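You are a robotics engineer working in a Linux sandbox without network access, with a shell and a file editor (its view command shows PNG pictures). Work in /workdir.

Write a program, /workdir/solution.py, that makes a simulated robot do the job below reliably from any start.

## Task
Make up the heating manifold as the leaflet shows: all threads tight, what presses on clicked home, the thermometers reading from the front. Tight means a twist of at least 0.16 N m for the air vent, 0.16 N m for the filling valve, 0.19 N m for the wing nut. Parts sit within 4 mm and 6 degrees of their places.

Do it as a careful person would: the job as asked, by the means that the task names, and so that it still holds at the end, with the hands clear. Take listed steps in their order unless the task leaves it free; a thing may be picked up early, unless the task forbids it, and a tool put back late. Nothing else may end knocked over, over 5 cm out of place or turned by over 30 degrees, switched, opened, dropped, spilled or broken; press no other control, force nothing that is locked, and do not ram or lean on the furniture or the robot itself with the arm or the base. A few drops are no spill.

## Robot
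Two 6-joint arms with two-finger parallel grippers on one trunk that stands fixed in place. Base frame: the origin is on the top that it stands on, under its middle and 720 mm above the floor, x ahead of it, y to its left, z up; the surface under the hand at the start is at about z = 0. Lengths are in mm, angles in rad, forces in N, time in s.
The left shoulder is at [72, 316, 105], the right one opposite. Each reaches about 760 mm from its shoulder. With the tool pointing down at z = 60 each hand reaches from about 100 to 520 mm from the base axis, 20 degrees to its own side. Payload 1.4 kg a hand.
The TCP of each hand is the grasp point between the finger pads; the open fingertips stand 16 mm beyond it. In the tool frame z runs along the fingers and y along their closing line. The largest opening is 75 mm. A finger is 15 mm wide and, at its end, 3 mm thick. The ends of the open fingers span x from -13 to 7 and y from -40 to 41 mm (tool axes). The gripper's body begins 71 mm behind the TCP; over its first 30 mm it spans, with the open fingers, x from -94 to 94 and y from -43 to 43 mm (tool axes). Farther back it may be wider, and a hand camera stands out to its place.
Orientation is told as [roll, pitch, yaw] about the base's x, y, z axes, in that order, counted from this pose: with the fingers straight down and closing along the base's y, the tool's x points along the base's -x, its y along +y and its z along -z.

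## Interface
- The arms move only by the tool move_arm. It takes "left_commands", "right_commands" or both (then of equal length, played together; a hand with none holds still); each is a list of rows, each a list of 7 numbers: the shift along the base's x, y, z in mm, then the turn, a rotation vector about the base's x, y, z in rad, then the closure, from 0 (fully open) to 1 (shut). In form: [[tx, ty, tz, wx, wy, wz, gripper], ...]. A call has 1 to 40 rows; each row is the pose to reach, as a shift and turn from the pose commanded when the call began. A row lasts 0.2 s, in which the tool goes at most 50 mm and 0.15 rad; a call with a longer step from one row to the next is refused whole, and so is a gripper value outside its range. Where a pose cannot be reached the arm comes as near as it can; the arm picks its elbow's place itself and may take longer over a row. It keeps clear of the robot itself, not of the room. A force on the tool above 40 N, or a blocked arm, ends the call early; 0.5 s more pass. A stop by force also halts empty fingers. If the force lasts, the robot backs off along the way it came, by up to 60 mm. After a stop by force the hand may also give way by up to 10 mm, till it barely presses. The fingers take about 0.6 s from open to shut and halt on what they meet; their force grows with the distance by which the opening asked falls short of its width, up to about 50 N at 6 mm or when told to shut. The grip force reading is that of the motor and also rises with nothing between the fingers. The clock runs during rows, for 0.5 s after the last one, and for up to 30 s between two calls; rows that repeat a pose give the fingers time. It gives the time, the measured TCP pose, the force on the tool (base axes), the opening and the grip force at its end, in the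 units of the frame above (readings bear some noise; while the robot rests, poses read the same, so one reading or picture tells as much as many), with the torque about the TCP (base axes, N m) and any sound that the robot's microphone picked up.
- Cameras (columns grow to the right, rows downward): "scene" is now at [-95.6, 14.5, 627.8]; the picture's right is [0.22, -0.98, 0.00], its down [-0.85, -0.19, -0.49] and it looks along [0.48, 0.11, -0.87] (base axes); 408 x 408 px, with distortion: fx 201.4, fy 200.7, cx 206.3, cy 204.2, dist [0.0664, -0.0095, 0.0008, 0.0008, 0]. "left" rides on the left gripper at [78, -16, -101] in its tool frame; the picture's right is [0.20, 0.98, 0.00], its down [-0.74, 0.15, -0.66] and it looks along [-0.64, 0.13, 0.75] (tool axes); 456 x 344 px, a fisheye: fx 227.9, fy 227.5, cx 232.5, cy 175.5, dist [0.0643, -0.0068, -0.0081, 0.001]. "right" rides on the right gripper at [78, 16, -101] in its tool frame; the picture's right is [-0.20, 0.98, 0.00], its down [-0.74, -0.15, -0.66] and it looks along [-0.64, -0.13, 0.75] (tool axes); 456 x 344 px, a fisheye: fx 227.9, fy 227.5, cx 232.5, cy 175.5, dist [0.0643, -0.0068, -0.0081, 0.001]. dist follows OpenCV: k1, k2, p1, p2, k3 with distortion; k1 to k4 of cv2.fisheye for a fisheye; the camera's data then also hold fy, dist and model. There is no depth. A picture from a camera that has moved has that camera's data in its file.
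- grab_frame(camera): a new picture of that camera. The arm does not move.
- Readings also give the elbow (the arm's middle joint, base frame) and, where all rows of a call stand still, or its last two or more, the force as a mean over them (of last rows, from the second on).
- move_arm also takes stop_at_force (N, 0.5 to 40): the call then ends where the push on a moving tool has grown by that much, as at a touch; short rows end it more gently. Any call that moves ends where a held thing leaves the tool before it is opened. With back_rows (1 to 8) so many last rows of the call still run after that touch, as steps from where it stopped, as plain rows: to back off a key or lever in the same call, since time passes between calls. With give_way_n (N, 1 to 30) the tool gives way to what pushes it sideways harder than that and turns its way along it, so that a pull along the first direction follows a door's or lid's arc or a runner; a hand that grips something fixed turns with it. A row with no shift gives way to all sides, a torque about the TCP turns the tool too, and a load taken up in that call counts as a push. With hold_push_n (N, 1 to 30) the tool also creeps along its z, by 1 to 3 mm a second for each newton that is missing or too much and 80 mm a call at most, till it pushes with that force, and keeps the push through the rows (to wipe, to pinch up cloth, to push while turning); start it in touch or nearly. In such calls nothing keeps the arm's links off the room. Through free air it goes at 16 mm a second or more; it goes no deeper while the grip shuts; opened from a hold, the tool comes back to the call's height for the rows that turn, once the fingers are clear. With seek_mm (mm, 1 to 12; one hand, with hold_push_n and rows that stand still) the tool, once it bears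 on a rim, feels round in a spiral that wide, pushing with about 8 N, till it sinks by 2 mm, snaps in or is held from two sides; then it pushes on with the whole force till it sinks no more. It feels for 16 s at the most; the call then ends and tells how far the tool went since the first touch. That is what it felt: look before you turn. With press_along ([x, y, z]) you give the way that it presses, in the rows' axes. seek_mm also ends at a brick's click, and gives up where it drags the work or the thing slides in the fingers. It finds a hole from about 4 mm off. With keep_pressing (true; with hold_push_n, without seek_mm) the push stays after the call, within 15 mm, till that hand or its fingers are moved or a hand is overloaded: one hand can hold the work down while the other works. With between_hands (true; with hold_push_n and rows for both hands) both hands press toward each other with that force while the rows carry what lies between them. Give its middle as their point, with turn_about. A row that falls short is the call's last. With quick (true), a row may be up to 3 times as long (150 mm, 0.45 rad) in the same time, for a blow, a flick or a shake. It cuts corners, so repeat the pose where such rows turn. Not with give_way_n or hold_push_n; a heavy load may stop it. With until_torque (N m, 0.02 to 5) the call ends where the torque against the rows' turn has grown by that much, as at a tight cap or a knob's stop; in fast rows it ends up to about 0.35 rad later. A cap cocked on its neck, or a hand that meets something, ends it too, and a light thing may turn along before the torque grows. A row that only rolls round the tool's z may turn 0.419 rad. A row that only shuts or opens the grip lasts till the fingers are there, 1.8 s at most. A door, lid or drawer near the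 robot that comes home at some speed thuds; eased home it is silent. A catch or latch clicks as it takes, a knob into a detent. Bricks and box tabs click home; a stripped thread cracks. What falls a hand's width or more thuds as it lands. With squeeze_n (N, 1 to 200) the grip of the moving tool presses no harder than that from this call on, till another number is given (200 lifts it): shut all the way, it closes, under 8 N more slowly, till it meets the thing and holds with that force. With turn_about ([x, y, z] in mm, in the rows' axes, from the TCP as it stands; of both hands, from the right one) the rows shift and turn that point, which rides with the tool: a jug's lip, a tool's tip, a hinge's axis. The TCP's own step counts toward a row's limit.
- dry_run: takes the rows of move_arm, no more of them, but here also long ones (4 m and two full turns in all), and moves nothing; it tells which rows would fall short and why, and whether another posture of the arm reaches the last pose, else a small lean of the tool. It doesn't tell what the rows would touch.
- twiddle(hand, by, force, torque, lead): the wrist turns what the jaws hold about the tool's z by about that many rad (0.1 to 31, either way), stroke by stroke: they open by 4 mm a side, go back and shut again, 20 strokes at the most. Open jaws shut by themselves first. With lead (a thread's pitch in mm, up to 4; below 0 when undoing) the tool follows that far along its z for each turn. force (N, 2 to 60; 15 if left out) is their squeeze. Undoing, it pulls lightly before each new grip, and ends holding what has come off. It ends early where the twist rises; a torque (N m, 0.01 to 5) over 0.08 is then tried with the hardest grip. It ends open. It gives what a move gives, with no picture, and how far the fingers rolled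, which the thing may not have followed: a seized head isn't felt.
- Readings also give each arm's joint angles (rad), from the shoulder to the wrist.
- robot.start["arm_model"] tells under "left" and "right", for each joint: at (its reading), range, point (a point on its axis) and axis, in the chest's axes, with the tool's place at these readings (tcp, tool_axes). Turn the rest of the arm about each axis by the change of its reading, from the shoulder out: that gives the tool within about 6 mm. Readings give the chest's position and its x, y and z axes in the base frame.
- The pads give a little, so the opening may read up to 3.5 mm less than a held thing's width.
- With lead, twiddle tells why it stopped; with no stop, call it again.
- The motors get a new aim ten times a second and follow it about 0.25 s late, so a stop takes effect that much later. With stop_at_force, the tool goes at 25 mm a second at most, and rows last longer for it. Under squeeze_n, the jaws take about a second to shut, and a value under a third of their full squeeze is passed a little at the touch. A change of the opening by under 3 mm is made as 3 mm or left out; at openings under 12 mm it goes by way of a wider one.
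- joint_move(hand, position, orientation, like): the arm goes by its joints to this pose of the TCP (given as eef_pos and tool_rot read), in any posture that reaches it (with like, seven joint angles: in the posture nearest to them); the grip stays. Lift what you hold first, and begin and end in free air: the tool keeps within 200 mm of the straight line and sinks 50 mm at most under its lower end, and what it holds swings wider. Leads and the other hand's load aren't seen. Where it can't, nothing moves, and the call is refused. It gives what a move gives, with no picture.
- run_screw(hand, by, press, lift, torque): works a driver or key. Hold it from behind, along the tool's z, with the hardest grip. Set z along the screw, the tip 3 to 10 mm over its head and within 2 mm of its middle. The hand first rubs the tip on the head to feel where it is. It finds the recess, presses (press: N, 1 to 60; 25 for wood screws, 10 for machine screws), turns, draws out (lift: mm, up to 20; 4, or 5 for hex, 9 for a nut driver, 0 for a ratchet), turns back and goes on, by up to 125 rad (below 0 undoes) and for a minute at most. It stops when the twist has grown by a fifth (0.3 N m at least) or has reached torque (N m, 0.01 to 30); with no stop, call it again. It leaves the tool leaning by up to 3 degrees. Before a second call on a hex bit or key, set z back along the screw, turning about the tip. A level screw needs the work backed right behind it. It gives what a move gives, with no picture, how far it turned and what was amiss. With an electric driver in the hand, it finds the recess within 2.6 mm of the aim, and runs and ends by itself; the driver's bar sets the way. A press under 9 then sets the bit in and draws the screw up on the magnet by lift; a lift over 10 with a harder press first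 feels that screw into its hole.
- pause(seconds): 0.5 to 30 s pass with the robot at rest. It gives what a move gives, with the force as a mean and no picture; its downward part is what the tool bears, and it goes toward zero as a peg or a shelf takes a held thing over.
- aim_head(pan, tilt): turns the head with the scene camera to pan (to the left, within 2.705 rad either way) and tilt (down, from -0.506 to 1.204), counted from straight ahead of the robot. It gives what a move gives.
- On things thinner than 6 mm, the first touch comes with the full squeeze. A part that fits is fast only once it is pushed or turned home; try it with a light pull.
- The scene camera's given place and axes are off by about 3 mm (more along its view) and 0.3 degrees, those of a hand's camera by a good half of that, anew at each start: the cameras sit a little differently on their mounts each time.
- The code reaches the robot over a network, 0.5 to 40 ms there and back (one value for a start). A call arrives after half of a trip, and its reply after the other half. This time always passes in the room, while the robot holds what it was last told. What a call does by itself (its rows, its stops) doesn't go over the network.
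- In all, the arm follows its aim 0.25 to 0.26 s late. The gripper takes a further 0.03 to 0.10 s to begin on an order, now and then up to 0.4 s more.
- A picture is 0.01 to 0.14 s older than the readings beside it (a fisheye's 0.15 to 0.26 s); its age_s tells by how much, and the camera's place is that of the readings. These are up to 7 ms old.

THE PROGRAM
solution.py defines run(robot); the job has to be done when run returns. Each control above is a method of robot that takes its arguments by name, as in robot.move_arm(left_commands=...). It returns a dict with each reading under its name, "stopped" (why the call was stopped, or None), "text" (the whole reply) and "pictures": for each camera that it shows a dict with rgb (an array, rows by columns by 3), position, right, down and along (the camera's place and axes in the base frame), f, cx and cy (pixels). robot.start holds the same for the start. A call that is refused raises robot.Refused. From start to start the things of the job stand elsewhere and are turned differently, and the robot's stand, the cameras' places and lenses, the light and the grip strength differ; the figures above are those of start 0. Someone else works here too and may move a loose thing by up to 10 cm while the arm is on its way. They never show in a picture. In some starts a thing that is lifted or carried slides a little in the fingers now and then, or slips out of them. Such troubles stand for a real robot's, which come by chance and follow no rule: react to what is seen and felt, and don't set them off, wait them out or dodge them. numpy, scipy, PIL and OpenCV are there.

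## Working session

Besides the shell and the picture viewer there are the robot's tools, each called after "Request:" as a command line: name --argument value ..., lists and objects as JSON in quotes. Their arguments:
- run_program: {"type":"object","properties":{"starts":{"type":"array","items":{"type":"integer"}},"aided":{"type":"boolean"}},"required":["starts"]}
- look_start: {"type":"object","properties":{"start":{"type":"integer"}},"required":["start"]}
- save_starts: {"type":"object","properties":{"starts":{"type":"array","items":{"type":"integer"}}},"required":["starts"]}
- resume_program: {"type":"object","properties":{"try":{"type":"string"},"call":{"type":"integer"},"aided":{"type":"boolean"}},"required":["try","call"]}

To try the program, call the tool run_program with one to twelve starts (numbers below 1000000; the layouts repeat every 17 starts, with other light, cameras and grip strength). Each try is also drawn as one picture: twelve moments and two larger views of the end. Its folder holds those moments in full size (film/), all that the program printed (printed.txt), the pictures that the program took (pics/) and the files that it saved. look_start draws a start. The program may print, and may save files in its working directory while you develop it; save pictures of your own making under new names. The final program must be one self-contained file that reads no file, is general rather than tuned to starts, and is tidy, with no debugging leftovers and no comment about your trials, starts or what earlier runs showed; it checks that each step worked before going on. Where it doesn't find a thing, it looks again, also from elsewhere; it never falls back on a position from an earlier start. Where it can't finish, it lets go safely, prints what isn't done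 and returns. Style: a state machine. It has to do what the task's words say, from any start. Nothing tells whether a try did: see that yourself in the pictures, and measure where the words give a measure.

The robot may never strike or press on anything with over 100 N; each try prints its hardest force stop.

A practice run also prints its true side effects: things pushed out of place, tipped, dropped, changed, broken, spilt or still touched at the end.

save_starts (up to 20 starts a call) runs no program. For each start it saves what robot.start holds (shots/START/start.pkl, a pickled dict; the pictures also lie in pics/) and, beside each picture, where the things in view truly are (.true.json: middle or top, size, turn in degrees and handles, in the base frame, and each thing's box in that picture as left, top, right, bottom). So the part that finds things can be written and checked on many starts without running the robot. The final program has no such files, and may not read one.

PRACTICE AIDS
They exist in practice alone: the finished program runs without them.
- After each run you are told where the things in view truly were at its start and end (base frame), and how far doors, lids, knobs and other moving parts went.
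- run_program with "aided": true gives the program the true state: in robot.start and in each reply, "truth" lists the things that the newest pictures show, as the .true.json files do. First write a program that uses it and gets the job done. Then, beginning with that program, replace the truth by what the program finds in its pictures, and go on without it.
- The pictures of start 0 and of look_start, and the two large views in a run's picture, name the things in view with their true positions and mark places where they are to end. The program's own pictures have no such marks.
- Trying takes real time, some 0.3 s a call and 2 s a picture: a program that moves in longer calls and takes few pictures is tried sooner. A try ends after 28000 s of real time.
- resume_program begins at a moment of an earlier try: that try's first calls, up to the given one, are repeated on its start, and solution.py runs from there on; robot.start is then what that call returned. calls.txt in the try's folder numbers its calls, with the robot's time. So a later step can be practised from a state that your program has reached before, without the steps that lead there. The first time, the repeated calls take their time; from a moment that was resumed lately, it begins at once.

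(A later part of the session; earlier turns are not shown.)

```bash
cd /workdir; cat src/h_plan.py
```

```text
# ------------------------------------------------------------------------------------------- planning

HOVER = 45.0
REGRASP_COST = 4.0
BENCH_HALF = 530.0


class Move:
    """One pick and place: the arm, the part, the number of the grasp and the opening before it.

    stops are the poses in which the part may be set down on the bench; they are None if it goes to its place.
    """

    def __init__(self, arm, part, number, opening, stops, cost):
        self.arm, self.part, self.number, self.opening, self.stops, self.cost = arm, part, number, opening, stops, cost


def load_points(arm):
    return None if arm.load is None else apply(arm.held, arm.load.kind.hull)


def column(arm, T, heights):
    """The postures with the tool at these heights above T."""
    return arm.near_joints(np.array([shift(z=h) @ T for h in heights]))


def posture_cost(arm, T):
    """How awkward it is to work with the tool at T; infinite where the arm can't."""
    q = arm.joints(T)
    room = leeway(q)
    return np.where(room > 0.04, 1.5 * ramp(-room, -0.2, -0.04) ** 2 + ramp(-q[..., 2], -0.85, -0.4) ** 2
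                    + 2 * (1 + T[..., 2, 2]), np.inf)


def bench_cost(kind, T, numbers=slice(None)):
    """For grasps of a part that rests at T: how near the hand comes to the bench, and how lopsided it holds.

    A nut that lies on its barrel may have rolled onto one wing; only upright fingers then meet both wings.
    """
    tools, widths, loose = T @ kind.grasps[numbers], kind.widths[numbers], kind.loose[numbers]
    cost = np.full(len(tools), np.inf)
    suited = np.where(loose, abs(T[2, 2] - kind.rests[-1][2, 2]) < 0.5, np.abs(tools[:, 2, 1]) < (0.55 if kind.round else 0.2))
    index = np.nonzero(suited & (tools[:, 2, 2] < -0.4))[0]
    for width in np.unique(widths[index]):
        some = index[widths[index] == width]
        balls = hand_balls('right', round(min(width + 16, OPEN)))
        height = apply(tools[some], balls[:, :3])[..., 2] - balls[:, 3]
        tips, body = height[:, balls[:, 2] > -12].min(1), height[:, balls[:, 2] <= -12].min(1)
        fits = (tips > (0.5 if kind.round else -1.5)) & (body > 2.5)
        cost[some] = np.where(fits, 2 * ramp(-body, -14, -2.5) ** 2 + ramp(-tips, -3, 0), np.inf)
    rolls = not kind.round and abs(T[2, 2]) < 0.2
    cost += np.where(loose, 4 + 3 * rolls + np.maximum(widths - kind.widths[0], 0) / 25, 6 * rolls * ramp(tools[:, 2, 2], -0.92, -0.72))
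    return cost + 8 * tools[:, 2, 1] ** 2


def view_cost(T):
    """How poorly the camera tells where a part lies between the fingers, when it looks along the bench."""
    return 2 * ramp(-T[..., 2, :3] @ unit(CAMERA * (1, 0, 1)), -0.55, -0.2) ** 2


def failure_cost(part, arm, tools):
    """How often the arm has failed to get hold of the part with its tool turned much like each of these."""
    return sum((3.0 * (np.linalg.norm(tools[:, :3, :3] - tool[:3, :3], axis=(1, 2)) < 0.5)
                for hand, tool in part.failures if hand == arm.hand), np.zeros(len(tools)))


def mount_cost(arm, kind, T):
    """Adds to posture_cost: pressing and turning need the wrist above the work, and turning needs it wound back."""
    cost = posture_cost(arm, T) + 1.5 * ramp(-arm.joints(T)[..., 2], -0.95, -0.5) ** 2
    if kind.joint != 'lay':
        wrist = TOOL * T[..., :2, 2] + (kind.joint == 'press') * TOOL_OFFSET * T[..., :2, 0]
        cost = cost + (np.linalg.norm(wrist, axis=-1) / 55) ** 4
    if kind.joint == 'screw':
        cost = cost + 0.4 * (SIDE[arm.hand] * arm.joints(T)[..., 5] - LOWEST[5])
    return cost


class Planner:
    """Chooses grasps, places to set a part down on the way, and paths."""

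    def __init__(self, room):
        self.room, self.barred = room, []
        self.random = np.random.default_rng(1)
        self.views = self.random.uniform([-1.5, -0.6, 0.6, 0.0, 0.8, -1.9], [1.7, 1.1, 2.3, 1.45, 2.34, 1.9], (24000, 6))

    def route(self, arm, goal, opening, beyond=()):
        """A clear path to the posture goal, or None. The robot's guard has to pass it, and the postures beyond it."""
        start, load = arm.q, load_points(arm)
        ends = self.room.clearance(arm, np.array([start, goal]), opening, load=load)
        if ends[1] < 0 or leeway(goal) < 0.02:
            return None
        swing = np.array([550, 550, 450, 300, 250, 130]) + (0 if load is None else np.abs(load).max())
        marks = np.array([0 * CAMERA, CAMERA])

        def clear(a, b, most, slope):
            """Near either end the gap may be small; it has to grow with the level distance from there."""
            q = np.linspace(a, b, int(np.abs(b - a) @ swing / 22) + 3)
            spots = apply(arm.tool(np.r_[[start, goal], q]), marks)[..., :2]
            away = np.linalg.norm(spots[2:, None] - spots[:2], axis=3).max(2)
            need = np.minimum((np.minimum(ends, 3 + most / 4) - 2 + slope * away).min(1), most)
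            return all((self.room.clearance(arm, q[k::4], opening, load=load, most=most + 1) > need[k::4]).all()
                       for k in (2, 0, 1, 3))

        def lifted(q, height, upright):
            return column(arm, arm.tool(q), [height])[0] if upright else arm.raised(q, [height])[0]

        def trials(count):
            yield []
            for level, upright in itertools.product((110, 150, 200, 260), (False, True)):
                up = [lifted(q, max(20.0, level - arm.tool(q)[2, 3]), upright) for q in (start, goal)]
                yield from ([up[1]], [up[0]], up)
            for k in range(count):
                up = [lifted(q, self.random.uniform(20, 160), k % 2) for q in (start, goal)]
                via = (up[0] + up[1]) / 2 + self.random.normal(0, 1, 6) * (0.35, 0.2, 0.3, 0.3, 0.3, 0.5)
                yield [up[0], via, up[1]]

        refusals = 0
        for most, slope, count in ((30, 0.3, 8), (16, 0.2, 40), (8, 0.06, 40)):
            for vias in trials(count):
                path = [start, *(np.clip(q, LOWEST + 0.05, HIGHEST - 0.05) for q in vias), goal]
                if all(clear(a, b, most, slope) for a, b in zip(path, path[1:])):
                    if arm.would_pass(path[1:] + list(beyond)):
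                        return path[1:]
                    refusals += 1
                    if refusals > 6:
                        return None
        return None

    def room_cost(self, arm, T, opening, part, width, present):
        """How tight it is for the hand to come down to T, close to this width on the part and go up again.

        It is infinite where the hand would touch anything; present says whether the part is in the open fingers' way.
        """
        q = arm.raised(arm.joints(T), (0, 15, 30, HOVER))
        if any(other is arm and np.abs(posture - q[0]).max() < 0.2 for other, posture in self.barred):
            return np.inf
        gap = self.room.clearance(arm, q, opening, None if present else part, tips=6.0).min()
        if gap < 1 or leeway(q).min() < 0.02 or self.room.clearance(arm, q[:2], width, part, tips=6.0).min() < 0.5:
            return np.inf
        return 3 * ramp(-gap, -7, -1) ** 2

    def best_tool(self, arm, tools, cost, part, width, spares, present=False, most=10):
        """Of these tool poses, each with a cost so far, the one that is best with the room it finds.

        Gives its whole cost, its number and the best opening; that is width and one of the spares, the first if it can.
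        """
        best = np.inf, None, None
        for k in np.argsort(cost)[:most]:
            for rank, opening in enumerate(np.minimum(width + np.array(spares), OPEN)):
                if cost[k] + 0.4 * rank < best[0]:
                    total = cost[k] + 0.4 * rank + self.room_cost(arm, tools[k], opening, part, width, present)
                    best = (total, k, opening) if total < best[0] else best
        return best

    def placing(self, arm, part, targets, grip, width, final, most=24):
        """Of the poses in which the part may be set down with this grasp, the number of the best and its cost."""
        tools = targets @ grip
        cost = mount_cost(arm, part.kind, tools) if final else posture_cost(arm, tools) + 8 * tools[:, 2, 1] ** 2
        cost, k, _ = self.best_tool(arm, tools, cost, part, width, [12], most=most)
        return k, cost

    def margins(self, part, poses):
        """How much room there is to spare around the part in each of these poses on the bench."""
        room = self.room
        hull = apply(poses, part.kind.hull[:16 + int(part.kind.size.max() / 7)])
        gaps = [room.gap(hull.reshape(-1, 3), part, 50.0, bench=False).reshape(hull.shape[:2]), room.from_bars(hull) - 30,
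                BENCH_HALF - np.abs(hull[..., 1] - room.plate.pose[1, 3]), hull[..., 0] - 20]
        gaps += [np.linalg.norm(hull[..., :2] - foot[:2], axis=2) - 105 for foot in (*map(arm_base, SIDE), 0 * EX)]
        return np.min(gaps, (0, 2), initial=50)

    def stations(self, part, rests):
        """Free places on the bench for the part in each of these ways to rest, with a cost for each."""
        kind, room, bulky = part.kind, self.room, part.kind.size.max() > 300
        spots = np.array([(x, y, 0.0) for x in range(130, 531, 25) for y in range(-550, 551, 25)])
        reach = np.min([np.linalg.norm(spots[:, :2] - arm_base(hand)[:2], axis=1) for hand in SIDE], 0)
        gap = np.minimum(room.gap(spots + 20 * EZ, part, 110.0, bench=False), room.from_bars(spots) - 25)
        gap -= kind.size[:2].min() / 2
        keep = (reach > (150 if bulky else 190)) & (reach < 440) & (gap > (7 if bulky else 22)) & room.on_bench(spots)
        spots, poses, costs = spots[keep][np.argsort(-gap[keep])], [], []
        for rest in rests:
            chosen = []
            for yaw in [0] if kind.alike and rest is kind.rests[0] else np.arange(0, 2 * pi, pi / (12 if bulky else 6)):
                T = np.array([shift(*spot) @ spin(EZ, yaw) @ rest for spot in spots]).reshape(-1, 4, 4)
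                gap, first = self.margins(part, T), len(chosen)
                for k in np.argsort(-gap, kind='stable'):
                    if gap[k] > 7 and all(length((T[k] - other)[:2, 3]) > 45 for other, _ in chosen[first:]):
                        chosen.append((T[k], 1.5 * ramp(-gap[k], -50, -14) ** 2 + 3 * ramp(-gap[k], -14, -7)))
            poses.append(np.array([T for T, _ in chosen]).reshape(-1, 4, 4))
            costs += [cost + length((T - part.pose)[:2, 3]) / 600
                      + 3.0 * sum(length((T - stay)[:3, 2:] * (40, 1)) < 30 for stay in part.stays) for T, cost in chosen]
        return poses, np.array(costs)

    def visit_costs(self, kind, poses, families=slice(None)):
        """For each arm, pose (all resting alike) and family of grasps: the cost, were nothing in the way."""
        costs = np.full((len(self.room.arms), len(poses), kind.family.max() + 1), np.inf, np.float32)
        base = bench_cost(kind, poses[0])
        usable = np.nonzero((base < np.inf) & np.isin(kind.family, np.arange(costs.shape[2])[families]))[0]
        for a, arm in enumerate(self.room.arms):
            for some in batches(usable, 1 + 20000 // len(poses)):
                cost = posture_cost(arm, poses[:, None] @ kind.grasps[some]) + base[some]
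                for k, family in enumerate(kind.family[some]):
                    costs[a, :, family] = np.minimum(costs[a, :, family], cost[:, k])
        return costs

    @staticmethod
    def cheapest_way(kind, poses, visits, tolls, mounts, least):
        """The cost and the steps (arm, place, family) from place 0 to the goal (place -1), with least to two stops.

        A part may be stood up leaning a little, that is with the tool placed as for a steeper family.
        """
        steeper = [np.arange(len(kind.steeper))]
        for _ in kind.leaning_costs[1:]:
            steeper.append(kind.steeper[steeper[-1]])
        steeper, lying = np.array(steeper), poses[:, 2, 2] < 0.7
        extra = np.where(np.outer(lying, kind.leaning_costs), np.inf, kind.leaning_costs)
        drops, onward, values = visits, [mounts], []
        for families, cost in zip(steeper[1:], np.float32(extra.T[1:])):
            drops = np.minimum(drops, visits[..., families] + cost[:, None])
        for _ in range(2):
            values.append(np.float32((visits + onward[-1][:, None]).min((0, 2)) + tolls))
            onward.append((drops + values[-1][:, None]).min(1))
        totals = [(visits[:, 0] + cost).min() if stops >= least else np.inf for stops, cost in enumerate(onward)]
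        steps, place = [], 0
        for stops in range(int(np.argmin(totals)), -1, -1):
            a, family = np.unravel_index(np.argmin(visits[:, place] + onward[stops]), mounts.shape)
            steps.append((a, place, family))
            place = int(np.argmin(drops[a, :, family] + values[stops - 1])) if stops else -1
            lean = np.argmin(visits[a, place, steeper[:, family]] + extra[place]) if stops else 0
            steps.append((a, place, steeper[lean, family]))
        return min(totals), steps

    def plan(self, part, goal, least=0):
        """The next move on the part's cheapest way to its goal with at least so many stops, or None.

        The way is first sought as if nothing stood about; then the room at each of its steps is checked.
        The longer the search goes on, the more it favours the steps that it has checked.
        """
        kind, arms = part.kind, self.room.arms
        goals, poses, tolls, loose = goal @ kind.turns, part.pose[None], np.array([np.inf]), kind.loose[kind.first]
        mounts = np.full((len(arms), len(loose)), np.inf, np.float32)
        mounts[:, ~loose] = [mount_cost(arm, kind, goals[:, None] @ kind.grasps[kind.first[~loose]]).min(0) for arm in arms]
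        visits, checked, widened = self.visit_costs(kind, poses), {}, False
        for attempt in range(700):
            doubt = np.full(visits.shape, 0.25 + attempt / 100, np.float32)
            for step in checked:
                if step[1] >= 0:
                    doubt[step] = 0
            total, steps = self.cheapest_way(kind, poses, visits + doubt, tolls, mounts, least)
            if total > REGRASP_COST + 2 and not widened:
                stations, costs = self.stations(part, kind.rests)
                start = np.where(loose, visits[:, 0].min(0), 0)
                useful = start <= min(np.sort(start[loose])[:60].max(initial=0), 99)
                visits = np.concatenate([visits] + [self.visit_costs(kind, T, useful) for T in stations if len(T)], 1)
                poses, tolls, widened = np.concatenate([poses] + stations), np.r_[tolls, costs + REGRASP_COST], True
                continue
            if total == np.inf:
                break
            unchecked = [step for step in steps if step not in checked]
            if not unchecked:
                (a, _, _), (_, place, family) = steps[:2]
                number, opening = checked[steps[0]]
                tools = poses[place] @ kind.grasps[kind.family == family]
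                return Move(arms[a], part, number, opening, None if place < 0 else tools @ inverse(kind.grasps[number]), total)
            a, place, family = step = unchecked[0]
            members, width = np.nonzero(kind.family == family)[0], kind.widths[kind.first[family]]
            if place < 0:
                checked[step], mounts[a, family] = self.placing(arms[a], part, goals, kind.grasps[members[0]], width, True)
                continue
            tools = poses[place] @ kind.grasps[members]
            cost = posture_cost(arms[a], tools) + bench_cost(kind, poses[place], members)
            if place == 0:
                cost = cost + view_cost(tools) + failure_cost(part, arms[a], tools)
            part.pose = poses[place]
            visits[a, place, family], k, opening = self.best_tool(arms[a], tools, cost, part, width, [22, 14], True)
            part.pose = poses[0]
            checked[step] = None if k is None else (members[k], opening)
        return None

    def viewpoints(self, arm, picture, points):
        """Postures in free air, and for each how well its camera would see each of the points (0 to 1)."""
        T = arm.tool(self.views)
        camera = T @ arm.mount
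        keep = (T[:, 2, 3] > 135) & (T[:, 2, 2] < -0.55) & (camera[:, 2, 3] > 190) & (camera[:, 2, 3] < 330)
        sweep, sight = Sweep(picture, []), []
        sweep.open = cv2.erode(sweep.open.astype(np.uint8), np.ones((11, 11), np.uint8), borderValue=0) > 0
        for some in batches(camera[keep], 200):
            p = apply(inverse(some), points).astype(np.float32)
            distance = np.linalg.norm(p, axis=2)
            steep = (some[:, 2, 3, None] - points[:, 2]) / distance
            sight.append(np.float32(sweep.shows(picture.pixels(p)) * ramp(-distance, -440, -310) * ramp(steep, 0.45, 0.65)))
        return self.views[keep], np.concatenate(sight)
```

```bash
cd /workdir; cat src/i_bench.py; cat src/j_hands.py
```

```text
# ------------------------------------------------------------------------------------ looking about

BARS, CONVINCING = ('red bar', 'blue bar'), 0.45


class Bench:
    """Getting to know the bench: where the plate, the leaflet and the parts are, and how the arms' readings err."""

    def __init__(self, robot):
        self.robot = robot
        self.arms = [Arm(robot, hand) for hand in SIDE]
        self.room = Room(self.arms)
        self.planner, self.calibration = Planner(self.room), Calibration(self.arms)
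        self.plate = Shape(plate_solids(), 4)
        self.sample, self.calibrated, self.trail = {}, False, -500 * EX

    def travel(self, arm, goal, opening=None, beyond=()):
        """Takes the arm to a posture by a clear path."""
        for other in self.arms:
            if other is not arm and np.abs(other.q - PARKED).max() > 0.2:
                self.park(other)
        self.come_free(arm)
        width = max(arm.opening if opening is None else opening, arm.width * bool(arm.load))
        path = self.planner.route(arm, goal, width, beyond)
        if path is None:
            raise NoWay(f'the {arm.hand} arm has no clear way')
        arm.follow(path, opening, halt=2)
        arm.anchor()

    def come_free(self, arm):
        """Lifts the hand out from between things."""
        if arm.adrift:
            arm.anchor()
        for _ in range(2):
            if self.room.clearance(arm, arm.q[None], arm.width, load=load_points(arm))[0] < 2 and arm.tool()[2, 3] < 200:
                arm.rise(22)

    def hover(self, arm, T, height, opening=None):
        """Takes the tool to this height over T; a place that can't be come at is barred from further plans."""
        q = arm.joints(T)
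        try:
            self.travel(arm, arm.raised(q, [height])[0], opening, [q])
        except Trouble:
            self.planner.barred.append((arm, q))
            raise

    def park(self, arm):
        self.come_free(arm)
        path = self.planner.route(arm, PARKED, arm.width)
        arm.follow(path or self.way_up(arm) + [PARKED], rest=0, halt=2)

    @staticmethod
    def way_up(arm):
        """A way straight up and back from wherever the arm is, to above everything."""
        path = list(column(arm, arm.tool(), [40, 90]))
        return path + [np.r_[path[-1][0], PARKED[1:5], path[-1][5]]]

    def clear_the_view(self):
        for arm in self.arms:
            arm.anchor()
            arm.follow(self.way_up(arm) + [PARKED], OPEN, rest=0)

    def head_sweep(self, pan, bodies):
        self.robot.aim_head(pan=pan, tilt=1.0)
        self.robot.pause(seconds=0.5)
        return Sweep(Picture(self.robot.grab_frame(camera='scene')['pictures']['scene']), bodies)

    def find_fixture(self, sweep, shape, key, colour, spread, spans, support=0.7):
        camera, yaws = inverse(sweep.picture.pose), np.arange(-0.4, 0.41, 0.05)
        guesses = sweep.guesses(shape.skin(600), np.eye(4), key, colour, yaws, self.room.on_bench, 8, 4, 30)
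        fits = [fit_edges(sweep.picture, shape, camera @ T, information(spread, camera[:3, :3]), spans=spans) for T in guesses]
        fit = max(fits, key=lambda fit: fit.support * fit.count, default=None)
        if fit is None or fit.support < support:
            return None
        T = sweep.picture.pose @ fit.pose
        return Body(shape, shift(*T[:2, 3]) @ spin(EZ, heading(T[:3, 0])))

    def find_fixtures(self):
        """Finds the plate, the leaflet and the bars with the head's camera."""
        room = self.room
        for pan in (0.0, 0.5, -0.5, 0.25, -0.25):
            sweep = self.head_sweep(pan, room.bodies())
            room.plate = room.plate or self.find_fixture(sweep, self.plate, (-BAR_X, 60, PLATE_TOP), BLUE,
                                                         [15, 15, 2, 0.005, 0.005, 0.1], (5, 3, 2, 1.5))
            room.leaflet = room.leaflet or self.find_fixture(sweep, LEAFLET, (10, 0, 17), WHITE,
                                                             [25, 25, 2, 0.005, 0.02, 0.1], (10, 7, 5, 3, 2))
            if room.plate and room.leaflet:
                sweep.hide(in_camera(sweep.picture, room.bodies()))
                for kind in self.missing(BARS, 0.2):
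                    room.add(sweep.parts(kind, room.on_bench, room.bodies(), 2)[:1])
                if not self.missing(BARS, 0.2):
                    return
        if not (room.plate and room.leaflet):
            raise Trouble('the plate or the leaflet is not to be seen')

    def missing(self, names=KINDS, merit=0.35):
        return [KINDS[name] for name in names
                if sum(part.kind.name == name and part.merit > merit for part in self.room.parts) < KINDS[name].count]

    def tour(self, arm, postures):
        """Pictures from these postures, taken in a short round; those that can't be reached are left out."""
        postures = list(postures)
        while postures:
            k = int(np.argmin([(np.abs(q - arm.q) * (2.5, 2, 2, 1, 1, 1)).max() for q in postures]))
            try:
                self.travel(arm, postures.pop(k), OPEN)
            except Trouble:
                continue
            yield arm.look()

    def free_views(self, arm, postures):
        return self.room.clearance(arm, postures, OPEN) > 18

    def calibrate(self, arm):
        """Looks at the plate from several sides and fits the error of the arm's readings to what is seen."""
        room, pictures, found = self.room, [], 0
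        self.sample[arm] = arm.look()
        points = apply(room.plate.pose, [(x, y, PLATE_TOP) for x in (-70, 0, 70) for y in (-110, 0, 110)])
        postures, sight = self.planner.viewpoints(arm, self.sample[arm], points)
        postures = postures[np.argsort(-sight.sum(1))[:160]]
        weights = np.array([2, 2, 2, 1, 1, 0.7])
        for picture in self.tour(arm, spread_out(postures[self.free_views(arm, postures)] * weights, 7) / weights):
            pictures.append(picture)
            found += self.sight_plate(picture, wide=found < 3)
        if found < 3:
            raise Trouble(f'the {arm.hand} camera does not make out the plate')
        arm.find_mount(pictures)
        self.recalibrate()
        return pictures

    def sight_plate(self, picture, wide):
        """Adds a sighting of the plate to the calibration; wide allows for a camera pose that is still rough."""
        room = self.room
        picture.update()
        T = inverse(picture.pose) @ room.plate.pose
        starts = [spin(axis, 0.06) @ T for axis in (EX, -EX, EY, -EY)] * wide + [T]
        others = picture.hand + in_camera(picture, room.bodies(room.plate)) * (not wide)
        fits = [fit_edges(picture, self.plate, S, information([20] * 3 + [0.1] * 3), others, anchor=T,
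                          spans=(20, 14, 10, 6, 4, 2.5, 2)) for S in starts]
        fit = max(fits, key=lambda fit: fit.count)
        if fit.support < 0.7 or fit.count < 120:
            return False
        self.calibration.sightings.append((picture, fit))
        self.recalibrate()
        return True

    def recalibrate(self):
        """Refits the arms' errors to all that they have seen before the work began, and moves the parts to suit."""
        if not self.calibrated:
            self.calibration.landmarks = [(apply(part.rest, part.kind.middle)[2], part.views)
                                          for part in self.room.parts if len(part.views) > 1]
            self.calibration.solve(self.room.plate.pose)
        for part in self.room.parts:
            if part.picture is not None and part.picture.arm is not None:
                part.picture.update()
                part.pose = part.picture.pose @ part.fit.pose
                part.pose = part.settled(part.picture.pose[:3, 3], self.room.floor(part.middle))

    def cells(self, on_plate=False):
        """A grid of points over the part of the bench on which loose parts may lie, or over the plate."""
        p = np.array([(x, y, 15.0) for x in range(90, 760, 40) for y in range(-700, 701, 40)])
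        near = self.room.plate.shape.distance(apply(inverse(self.room.plate.pose), p)) < 12
        return p[self.room.on_bench(p) & (near == on_plate)]

    def scan(self, arm, points, most=9):
        """Pictures of those of the points that are on the arm's side, from as few postures as will do."""
        points = points[points[:, 1] * SIDE[arm.hand] < 30]
        if not len(points):
            return
        postures, sight = self.planner.viewpoints(arm, self.sample[arm], points)
        sight *= self.planner.random.uniform(0.8, 1, (len(sight), 1))
        chosen, seen = [], np.zeros(len(points))
        while len(chosen) < most:
            gain = np.maximum(sight - seen, 0).sum(1)
            k = int(np.argmax(gain))
            if gain[k] < max(0.3, 0.012 * len(points)):
                break
            if self.free_views(arm, postures[k:k + 1])[0]:
                chosen.append(postures[k])
                seen = np.maximum(seen, np.minimum(1.4 * sight[k], 1))
            sight[k] = 0
        yield from self.tour(arm, chosen)

    def take_in(self, picture, kinds, on_plate=False):
        """Adds the parts of these kinds that the picture shows to what is known.

        Once the bench has been surveyed, only what no convincing part accounts for is searched. What is seen near the
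        trail of a lost part gets the benefit of the doubt.
        """
        picture.update()
        room, eye = self.room, picture.pose[:3, 3]
        fixed = [body for body in room.bodies() if body.kind not in kinds or body.place is not None
                 or self.calibrated and body.merit > CONVINCING]
        sweep = Sweep(picture, [body for body in fixed if not (on_plate and body is room.plate)])
        for kind in kinds:
            found = sweep.parts(kind, lambda p: room.on_bench(p) & (np.linalg.norm(p - eye, axis=1) < 450), fixed,
                                kind.count + 1 + 4 * self.calibrated, PLATE_TOP * on_plate)
            for part in found:
                part.merit += 0.2 * ramp(-length((part.middle - self.trail)[:2]), -150, -60) * (part.merit < CONVINCING)
            room.add(found)
            sure = [part for part in found if part.merit > CONVINCING and part in room.parts]
            fixed = fixed + sure
            sweep.hide(in_camera(picture, sure))
        self.recalibrate()

    def take_stock(self):
        """Finds everything on the bench, and looks again for what is missing."""
        kinds, pictures = list(KINDS.values()), []
        self.clear_the_view()
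        self.find_fixtures()
        for arm in self.arms:
            for picture in itertools.chain(self.calibrate(arm), self.scan(arm, self.cells())):
                self.take_in(picture, kinds)
                pictures.append(picture)
        self.calibrated = True
        for picture in pictures:
            self.take_in(picture, self.missing(merit=0.62))
        for arm in 2 * self.arms[::-1]:
            self.room.keep_best()
            log('missing', [kind.name for kind in self.missing()])
            self.seek(arm, self.cells(), self.missing(), lambda: not self.missing())
        self.room.keep_best()

    def seek(self, arm, points, kinds, enough, on_plate=False):
        """Looks over these points for parts of these kinds, till enough are found."""
        for picture in () if enough() else self.scan(arm, points):
            self.take_in(picture, kinds, on_plate)
            if enough():
                return

    def look_for(self, kind, near):
        """Seeks a loose part: first round the point near, then all over the bench, and last on the plate."""
        def found():
            return any(part.merit > 0.33 for part in self.room.loose(kind))

        cells = self.cells()
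        arms = sorted(self.arms, key=lambda arm: length(arm_base(arm.hand) - near))
        for points, on_plate in ((cells[np.linalg.norm(cells - near, axis=1) < 170], False), (cells, False),
                                 (self.cells(True), True)):
            for arm in arms:
                self.seek(arm, points, [kind], found, on_plate)
        self.room.keep_best()


# ------------------------------------------------------------------------------------- handling parts

PAD = np.array([0.0, 0.0, 8.0])
GRASP_SLACK = np.array([1.8, 1.8, 2, 0.06, 0.06, 0.05])
WIDE_SPANS, NARROW_SPANS = (14, 9, 6, 4, 2.5, 2), (6, 4, 2.5, 2)


def dial_upright(part, picture, T):
    """The pose T of a part; that of a thermometer is turned to suit its dial, if the picture shows that clearly."""
    if not part.kind.dial:
        return T
    turned, clarity = dial_heading(picture, T)
    log('   dial', clarity, 'turn', difference(turned, T)[5])
    return turned if clarity > (0.3 if length(difference(turned, T)) < 0.12 else 0.45) else T


class Handling(Bench):
    """Taking parts up and setting them down, guided by the hand's camera."""

    def remeasure(self, part, picture, spans, reaches=()):
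        """Fits a part anew where it is thought to lie, or else within one of these reaches of that.

        Says whether it is there, or may be, being hidden.
        """
        kind, bodies = part.kind, self.room.bodies(part)
        others = picture.hand + in_camera(picture, bodies)

        def quality(found):
            return found.fit.support * colour_share(picture, kind, found.fit.pose, others)[0] * (found.fit.count > 14)

        def within(reach):
            return lambda p: np.linalg.norm((p - part.middle)[:, :2], axis=1) < reach

        best = first = max((Sweep(picture, None).measure(kind, part.pose @ turn, others, spans) for turn in kind.mix_ups), key=quality)
        hidden = colour_share(picture, kind, inverse(picture.pose) @ part.pose, others)[1] < 0.45
        for reach, enough in zip(reaches, (0.3, 0.3) if len(kind.rests) == 1 else (0.7, 0.3)):
            if quality(best) < enough and not hidden:
                floor = self.room.floor(part.middle)
                rivals = Sweep(picture, bodies).parts(kind, within(reach), bodies, 3, floor, 2 + reach / 50)
                best = max([best] + rivals, key=lambda f: quality(f) * math.sqrt(f.fit.count) * (1.15 if f is first else 1))
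        log('   remeasure', kind.name, 'q', quality(best), 'first', quality(first), 'hidden', hidden, 'n', best.fit.count, 'moved', difference(best.pose, part.pose))
        if quality(best) < 0.3:
            return hidden
        part.pose, part.picture, part.merit = dial_upright(part, picture, best.pose), None, max(part.merit, quality(best))
        if not kind.round and part.rest is not kind.rests[0]:
            level = part.settled(part.middle + EZ)
            part.pose = shift(*(part.middle - apply(level, kind.middle))) @ level
        return True

    def locate(self, part, picture):
        """Measures a part and its loose neighbours in a picture from close by; says whether it may be there."""
        for other in self.room.loose():
            if other is not part and length(other.middle - part.middle) < 110:
                self.remeasure(other, picture, (9, 6, 4, 2.5, 2))
        return self.remeasure(part, picture, WIDE_SPANS, (35, 140) if part.place is None else ())

    def forget(self, part, near):
        """Gives up a part that is not where it was thought to be; it is to be sought near this point."""
        self.room.parts.remove(part)
        self.trail = near
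        if part.place is not None:
            part.place.part, part.place = None, None

    def lose(self, arm):
        """Looks below the hand for the load that has slipped out of it."""
        part, arm.load = arm.load, None
        self.forget(part, arm.tool()[:3, 3] * (1, 1, 0))
        arm.back_off(25, part.kind.widths[0] + 22)
        self.take_in(arm.look(), [part.kind])
        log('   LOST', part.kind.name, self.trail, [(p.middle.round(), round(p.merit, 2)) for p in self.room.loose(part.kind)])

    def take_hold(self, move):
        """Closes the fingers on the move's part. If its looks keep changing with the view, it is taken as planned."""
        arm, part, kind = move.arm, move.part, move.part.kind
        grasps, width = kind.grasps[kind.family == kind.family[move.number]], kind.widths[move.number]
        expected, planned = part.pose, part.pose @ kind.grasps[move.number]

        def nearest_grasp():
            grip = min(grasps, key=lambda G: length((part.pose @ G - planned)[:3, :3]))
            if kind.round or part.rest is kind.rests[0]:
                return grip
            tips = apply(part.pose @ grip, hand_balls(arm.hand, round(width))[:, :3])[:, 2].min() - self.room.floor(part.middle)
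            return grip @ shift(z=np.clip(tips + 1.2, 0, 5.5))

        self.hover(arm, planned, HOVER, move.opening)
        if not (self.locate(part, arm.look()) or self.room.doubted(part) or part.place and part.place.threaded):
            self.room.phantoms.append(part)
            self.forget(part, part.middle)
            raise Trouble(f'the {kind.name} is not where it was')
        if length(difference(part.pose @ nearest_grasp(), planned) / np.repeat([16, 0.3], 3)) > 1:
            part.surprises, step = part.surprises + 1, (part.middle - apply(expected, kind.middle)) * (1, 1, 0)
            if part.surprises % 4 or length(step) > 8:
                raise Trouble(f'the {kind.name} lies otherwise than thought')
            part.pose = shift(*step) @ expected
        arm.approach(part.pose @ nearest_grasp(), PAD, GRASP_SLACK, 7)
        self.remeasure(part, arm.look(), NARROW_SPANS)
        grip = nearest_grasp()
        goal = part.pose @ grip
        arm.steer(goal, PAD, GRASP_SLACK)
        above = arm.lower(apply(goal, PAD)[2], PAD)
        off = difference(inverse(arm.tool()) @ goal, np.eye(4))
        if above > 6:
            log('  blocked', kind.name, 'above', above, 'F', arm.push)
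            part.failures.append((arm.hand, goal))
            self.planner.barred.append((arm, arm.joints(goal)))
            arm.rise(HOVER - min(above, 25))
            raise Trouble(f'the hand does not get down to the {kind.name}')
        arm.grip(0)
        log('  grip', kind.name, 'above', above, 'off', off, 'width', arm.width, 'of', width, 'loose', kind.loose[move.number], 'F', arm.push)
        arm.firm = not kind.loose[move.number]
        if not (width - 6 if arm.firm else 4) < arm.width < width + 4:
            part.failures.append((arm.hand, goal))
            empty = arm.width < 4
            arm.grip(move.opening)
            arm.rise(HOVER)
            if empty and part.merit < 0.35 or len(part.failures) > 3:
                self.room.phantoms.append(part)
                self.forget(part, part.middle)
            raise Trouble(f'the fingers did not close on the {kind.name} as they should')
        if not arm.firm and len(kind.rests) == 1:
            grip = min(kind.grasps[~kind.loose], key=lambda G: length((G - grip)[:3, :3]))
        part.picture, part.views, part.surprises = None, [], 0
        arm.load, arm.held = part, shift(off[0], 0, off[2]) @ spin(EY, off[4]) @ inverse(grip)

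    def measure_hold(self, arm, picture, doubting=False):
        """Measures how a firmly held load sits in the fingers; unless it is on its seat, it may have slid far."""
        if arm.width < 3:
            raise Slipped(f'the {arm.load.kind.name} has slipped out of the fingers')
        if not arm.firm:
            return
        kind, to_camera = arm.load.kind, inverse(arm.mount)
        others = picture.hand + in_camera(picture, self.room.bodies())

        def fitted(T, give, spans):
            lever = apply(to_camera, PAD) - T[:3, 3]
            prior = information([give, 0.5, give, 0.012, give / 35, 0.012], to_camera[:3, :3], lever)
            twist = np.r_[0, 0, 0, T[:3, 2]] * 0.1 * (kind.joint == 'screw' and not kind.round)
            return fit_edges(picture, kind.shape, T, np.linalg.inv(np.linalg.inv(prior) + np.outer(twist, twist)), others, spans=spans)

        fit = first = fitted(to_camera @ arm.held, 1.5, (10, 7, 4, 2.5, 2))
        if doubting or fit.support < 0.65 and arm.load.place is None:
            slides = [shift(x, 0, z) @ shift(*PAD) @ spin(EY, turn) @ shift(*-PAD)
                      for turn in (0, -0.3, 0.3) for x in (0, -8, 8) for z in (-6, 0, 7, 14)]
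            fits = sorted((fitted(to_camera @ slide @ arm.held, 6, (14, 9, 5)) for slide in slides), key=lambda f: -f.count)
            fits = [fit] + [fitted(f.pose, 3, (7, 4, 2.5, 2)) for f in fits[:6]]
            fit = max(fits, key=lambda f: f.count * (1.5 - 0.3 * doubting if f is first else 1) * (f.support > 0.45 or f is first))
        log('   hold', kind.name, 'sup', fit.support, 'first', first.support, 'n', fit.count, 'moved', difference(arm.mount @ fit.pose, arm.held), 'w', arm.width)
        if fit.support > 0.42:
            arm.held = arm.mount @ inverse(picture.pose) @ dial_upright(arm.load, picture, picture.pose @ fit.pose)

    def carry(self, arm, targets, final, height):
        """Takes the load to this height over the best of the targets, and gives the number of that."""
        for _ in range(4):
            k, _ = self.planner.placing(arm, arm.load, targets, inverse(arm.held), arm.width, final, 60)
            if k is None:
                break
            try:
                self.hover(arm, targets[k] @ inverse(arm.held), height)
                return k
            except NoWay:
                continue
        raise NoWay(f'there is no room to set the {arm.load.kind.name} down')

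    @staticmethod
    def let_go(arm, T):
        """Opens the fingers on a part that rests at T, and leaves it."""
        arm.load.pose, arm.load = T, None
        arm.grip(arm.width + 16)
        arm.rise(HOVER)

    @staticmethod
    def landed(arm, poses):
        """These poses of the load, lowered till it, or else a finger, meets the bench."""
        balls = hand_balls(arm.hand, round(arm.width + 12))
        fingers = apply(inverse(arm.held), balls[balls[:, 2] > -2, :3])
        lowest = np.minimum(apply(poses, arm.load.shape.corners)[..., 2].min(1), apply(poses, fingers)[..., 2].min(1) + 1)
        return np.array([shift(z=-z) @ T for z, T in zip(lowest, poses)])

    def lay_down(self, arm, stops):
        """Sets the load down on the bench in one of these poses, or near one."""
        part, random = arm.load, self.planner.random
        slack = np.array([4, 4, 2, 0.03, 0.03, min(0.1, 8 / part.kind.size.max())])
        stops = self.landed(arm, stops)
        try:
            k = self.carry(arm, stops, False, 30)
        except NoWay:
            steps = random.uniform(-1, 1, (60, 6)) * (12, 12, 0, 0, 0, 0.15)
            stops = np.array([nudged(stops[random.integers(len(stops))], step) for step in steps])
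            stops = stops[self.planner.margins(part, stops) > 4]
            k = self.carry(arm, stops, False, 30)
        self.measure_hold(arm, arm.look())
        stop, point = self.landed(arm, stops[k:k + 1])[0], apply(arm.held, part.kind.middle)
        goal = stop @ inverse(arm.held)
        arm.approach(goal, point, slack, 8)
        miss = arm.steer(goal, point, slack)
        above = arm.lower(apply(goal, point)[2] - 2, point)
        log('  set down', part.kind.name, 'miss', miss, 'above', above, 'F', arm.push, 'lean', angle_between(stop[:3, 2], EZ))
        part.pose, part.failures, part.stays = arm.tool() @ arm.held, [], part.stays + [stop]
        self.let_go(arm, part.settled(part.middle + EZ))
        self.locate(part, arm.look())
```

```bash
cd /workdir; cat src/l_job.py
```

```text
# --------------------------------------------------------------------------------------------- the job

MOST_TRIES, MOST_SETBACKS, MOST_TIME = 20, 150, 11000


class Job(Joining):
    """The state machine. Each state is a method that gives the next one; any Trouble leads to recover.

    survey -> clear -> choose -> pick -> offer -> fasten -> check -> choose ... -> finish
    A part that is in the way, or can't be fitted as it lies, goes by set_down; a missing one is sought in search.
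    """

    def __init__(self, robot):
        super().__init__(robot)
        self.places = leaflet_places()
        self.place = self.move = self.trouble = None
        self.setbacks, self.in_a_row, self.shifts, self.searched = 0, 0, 0, set()

    def run(self, state=None):
        state = state or self.survey
        while state is not None:
            try:
                log('STATE', state.__name__)
                state = state()
            except (Trouble, self.robot.Refused) as trouble:
                say('trouble:', trouble)
                log('TROUBLE', trouble)
                self.trouble, self.setbacks, self.in_a_row = trouble, self.setbacks + 1, self.in_a_row + 1
                state = self.recover if self.setbacks < MOST_SETBACKS and self.in_a_row < 8 else self.finish

    def survey(self):
        self.take_stock()
        return self.clear

    def clear(self):
        """Moves parts away from where the bars will overhang the plate."""
        room = self.room
        for part in room.loose() * (not room.mounted()):
            margin = 8 if 'bar' in part.kind.name or part.kind is self.places[0].kind else 32
            if part.merit > 0.2 and self.shifts < 10 and room.from_bars(apply(part.pose, part.kind.hull)).min() < margin:
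                self.place = next(place for place in self.places if place.kind is part.kind)
                self.move, self.shifts = self.planner.plan(part, self.place.pose(room.plate), 1), self.shifts + 1
                log('CLEAR', part.kind.name, part.middle, self.move and self.move.cost)
                if self.move is not None:
                    return self.pick
        return self.choose

    def choose(self):
        """Takes up the leaflet's next step and plans the next move for it."""
        room = self.room
        place = next((place for place in self.places if not place.done and place.tries < MOST_TRIES), None)
        if place is None or max(arm.reply['t'] for arm in self.arms) > MOST_TIME or any(
                not other.done and other.step < place.step and other.kind.joint == 'lay' for other in self.places):
            return self.finish
        if place is not self.place:
            self.planner.barred = []
        self.place, self.in_a_row = place, 0
        place.tries += 1
        parts = [place.part] if place.part else sorted(room.loose(place.kind), key=lambda part: -part.merit)
        parts = [part for part in parts if part.merit > 0.2] or parts[:place.kind in self.searched]
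        self.move = self.turning_move(place.part) if place.part and place.kind.joint == 'screw' else None
        for part in sorted(parts, key=lambda part: length(part.middle - room.plate.pose[:3, 3]) - 400 * min(part.merit, 0.5)):
            if self.move is not None and (part.place or self.move.cost < REGRASP_COST + 2):
                break
            move = self.planner.plan(part, place.pose(room.plate))
            if move is not None and (self.move is None or move.cost < self.move.cost) and not (part.place and move.stops is not None):
                self.move = move
        if self.move is not None:
            m = self.move  # dev
            log('PLAN', place.label, m.part.middle, 'merit', m.part.merit, m.arm.hand, 'cost', m.cost, 'final', m.stops is None, 'tilt', angle_between((m.part.pose @ m.part.kind.grasps[m.number])[:3, 2], -EZ))
            return self.pick
        log('NO PLAN', place.label, [part.middle for part in parts])
        self.planner.barred = []
        self.places.sort(key=lambda other: (other.step, other is place))
        for part in parts:
            if part.place is None:
                self.forget(part, part.middle)
        return self.search

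    def search(self):
        self.look_for(self.place.kind, self.trail)
        self.searched.add(self.place.kind)
        self.place.tries += 2 * (not self.room.loose(self.place.kind))
        return self.choose

    def pick(self):
        arm, part = self.move.arm, self.move.part
        self.take_hold(self.move)
        self.in_a_row = 0
        if part.place is not None:
            arm.heard = ''
            self.sight_seat(arm, self.place)
            return self.fasten
        arm.rise(HOVER)
        self.measure_hold(arm, arm.look())
        return self.offer if self.move.stops is None else self.set_down

    def set_down(self):
        self.lay_down(self.move.arm, self.move.stops)
        return self.clear

    def offer(self):
        self.put_on(self.move.arm, self.place)
        self.place.part, self.move.part.place = self.move.part, self.place
        return self.fasten

    def fasten(self):
        arm, place = self.move.arm, self.place
        if place.kind.joint == 'press':
            self.press_home(arm, place)
        place.fast = place.kind.joint != 'screw' or self.screw_home(arm, place)
        self.let_go(arm, self.left_at(arm))
        return self.check

    def left_at(self, arm):
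        """Where the load stands on its place."""
        place = self.place
        turn = heading((inverse(place.seen) @ arm.tool() @ arm.held)[:3, 0]) * (place.kind.joint == 'screw')
        height = np.clip(self.above(arm, place), 0, place.kind.lodged) * (not place.fast)
        return shift(z=height) @ place.pose(self.room.plate) @ place.turn @ spin(EZ, turn)

    def check(self):
        """Looks at the part that has just been left on the manifold, and decides whether the step is done."""
        place, part = self.place, self.place.part
        seat = place.pose(self.room.plate) @ place.turn
        T = self.measure_seated(part, self.move.arm.look())
        if T is not None and place.kind.joint == 'lay':
            place.fast = length(T[:3, 3]) < 4.5 and length(difference(T, np.eye(4))[3:]) < 0.1
        elif T is not None:
            place.fast &= length(T[:2, 3]) < 8 and angle_between(T[:3, 2], EZ) < 0.2
        if place.fast:
            place.done = True
            if T is not None and not place.kind.round:
                part.pose = seat @ shift(*T[:2, 3] * ('bar' in place.label)) @ spin(EZ, heading(T[:3, 0]))
            say('done:', place.label)
            log('DONE', place.label)
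        elif T is not None:
            part.pose = seat @ T
            if place.kind.joint == 'lay' or T[2, 3] > place.kind.lodged + 2 and not place.threaded:
                part.place = place.part = None
        elif not place.threaded:
            self.forget(part, part.middle)
        return self.choose

    def recover(self):
        """Frees the arms after a setback, and goes on from what the hand then holds."""
        for arm in self.arms:
            part, place, empty = arm.load, self.place, isinstance(self.trouble, Slipped) or arm.width < 3
            if part is not None and place.seen is not None and self.move.stops is None:
                dropped_on = empty and length(self.offset(arm, place)[:2]) < 12
                entered = part.place is not None and self.above(arm, place) < place.kind.lodged + 2
                if dropped_on or entered or place.threaded:
                    place.part, part.place, place.fast = part, place, arm.snapped()
                    part.pose, arm.load = self.left_at(arm), None
                else:
                    part.place = place.part = None
            if arm.load is None and place and place.part and arm is self.move.arm and not place.done:
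                arm.back_off(HOVER, max(arm.opening, place.kind.widths[0] + 16))
                return self.check
            if arm.load is not None and empty:
                self.lose(arm)
            elif arm.adrift:
                arm.back_off(30, 0 if arm.load else max(arm.opening, arm.width + 16))
        if not self.calibrated:
            return self.survey
        if isinstance(self.trouble, Unseen):
            self.planner.barred.append((self.move.arm, self.move.arm.q))
            self.find_manifold()
        if self.move is None or self.move.arm.load is None:
            if isinstance(self.trouble, NoWay):
                self.place.tries -= 0.75
            return self.clear
        if self.move.stops is None and self.in_a_row < 2 and not isinstance(self.trouble, NoWay):
            return self.offer
        self.move.stops = self.refuges(self.move.part)
        return self.set_down

    def refuges(self, part):
        """Poses on the bench in which the load may be left; a round one is to lie as it did when it was taken up."""
        T = part.settled(part.middle + EZ)
        rests = [shift(*-T[:2, 3]) @ T] if part.kind.round else part.kind.rests[:2]
        stops = np.concatenate(self.planner.stations(part, rests)[0])
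        if self.in_a_row > 3:
            self.planner.barred = []
        return np.r_[stops, T[None]] if self.room.from_bars(T[:3, 3]) > 40 else stops

    def finish(self):
        """Takes the hands clear, with nothing in them, and says what is not done."""
        for arm in self.arms:
            try:
                if arm.load is not None and arm.load.place is None:
                    self.lay_down(arm, self.refuges(arm.load))
                elif arm.load is not None or arm.adrift:
                    arm.load = None
                    arm.back_off(HOVER, arm.width + 16)
                self.park(arm)
            except (Trouble, self.robot.Refused) as trouble:
                say('trouble:', trouble)
        undone = [place.label for place in self.places if not place.done]
        say('not done: ' + ', '.join(undone) if undone else 'the manifold is made up')


def run(robot):
    Job(robot).run()
```

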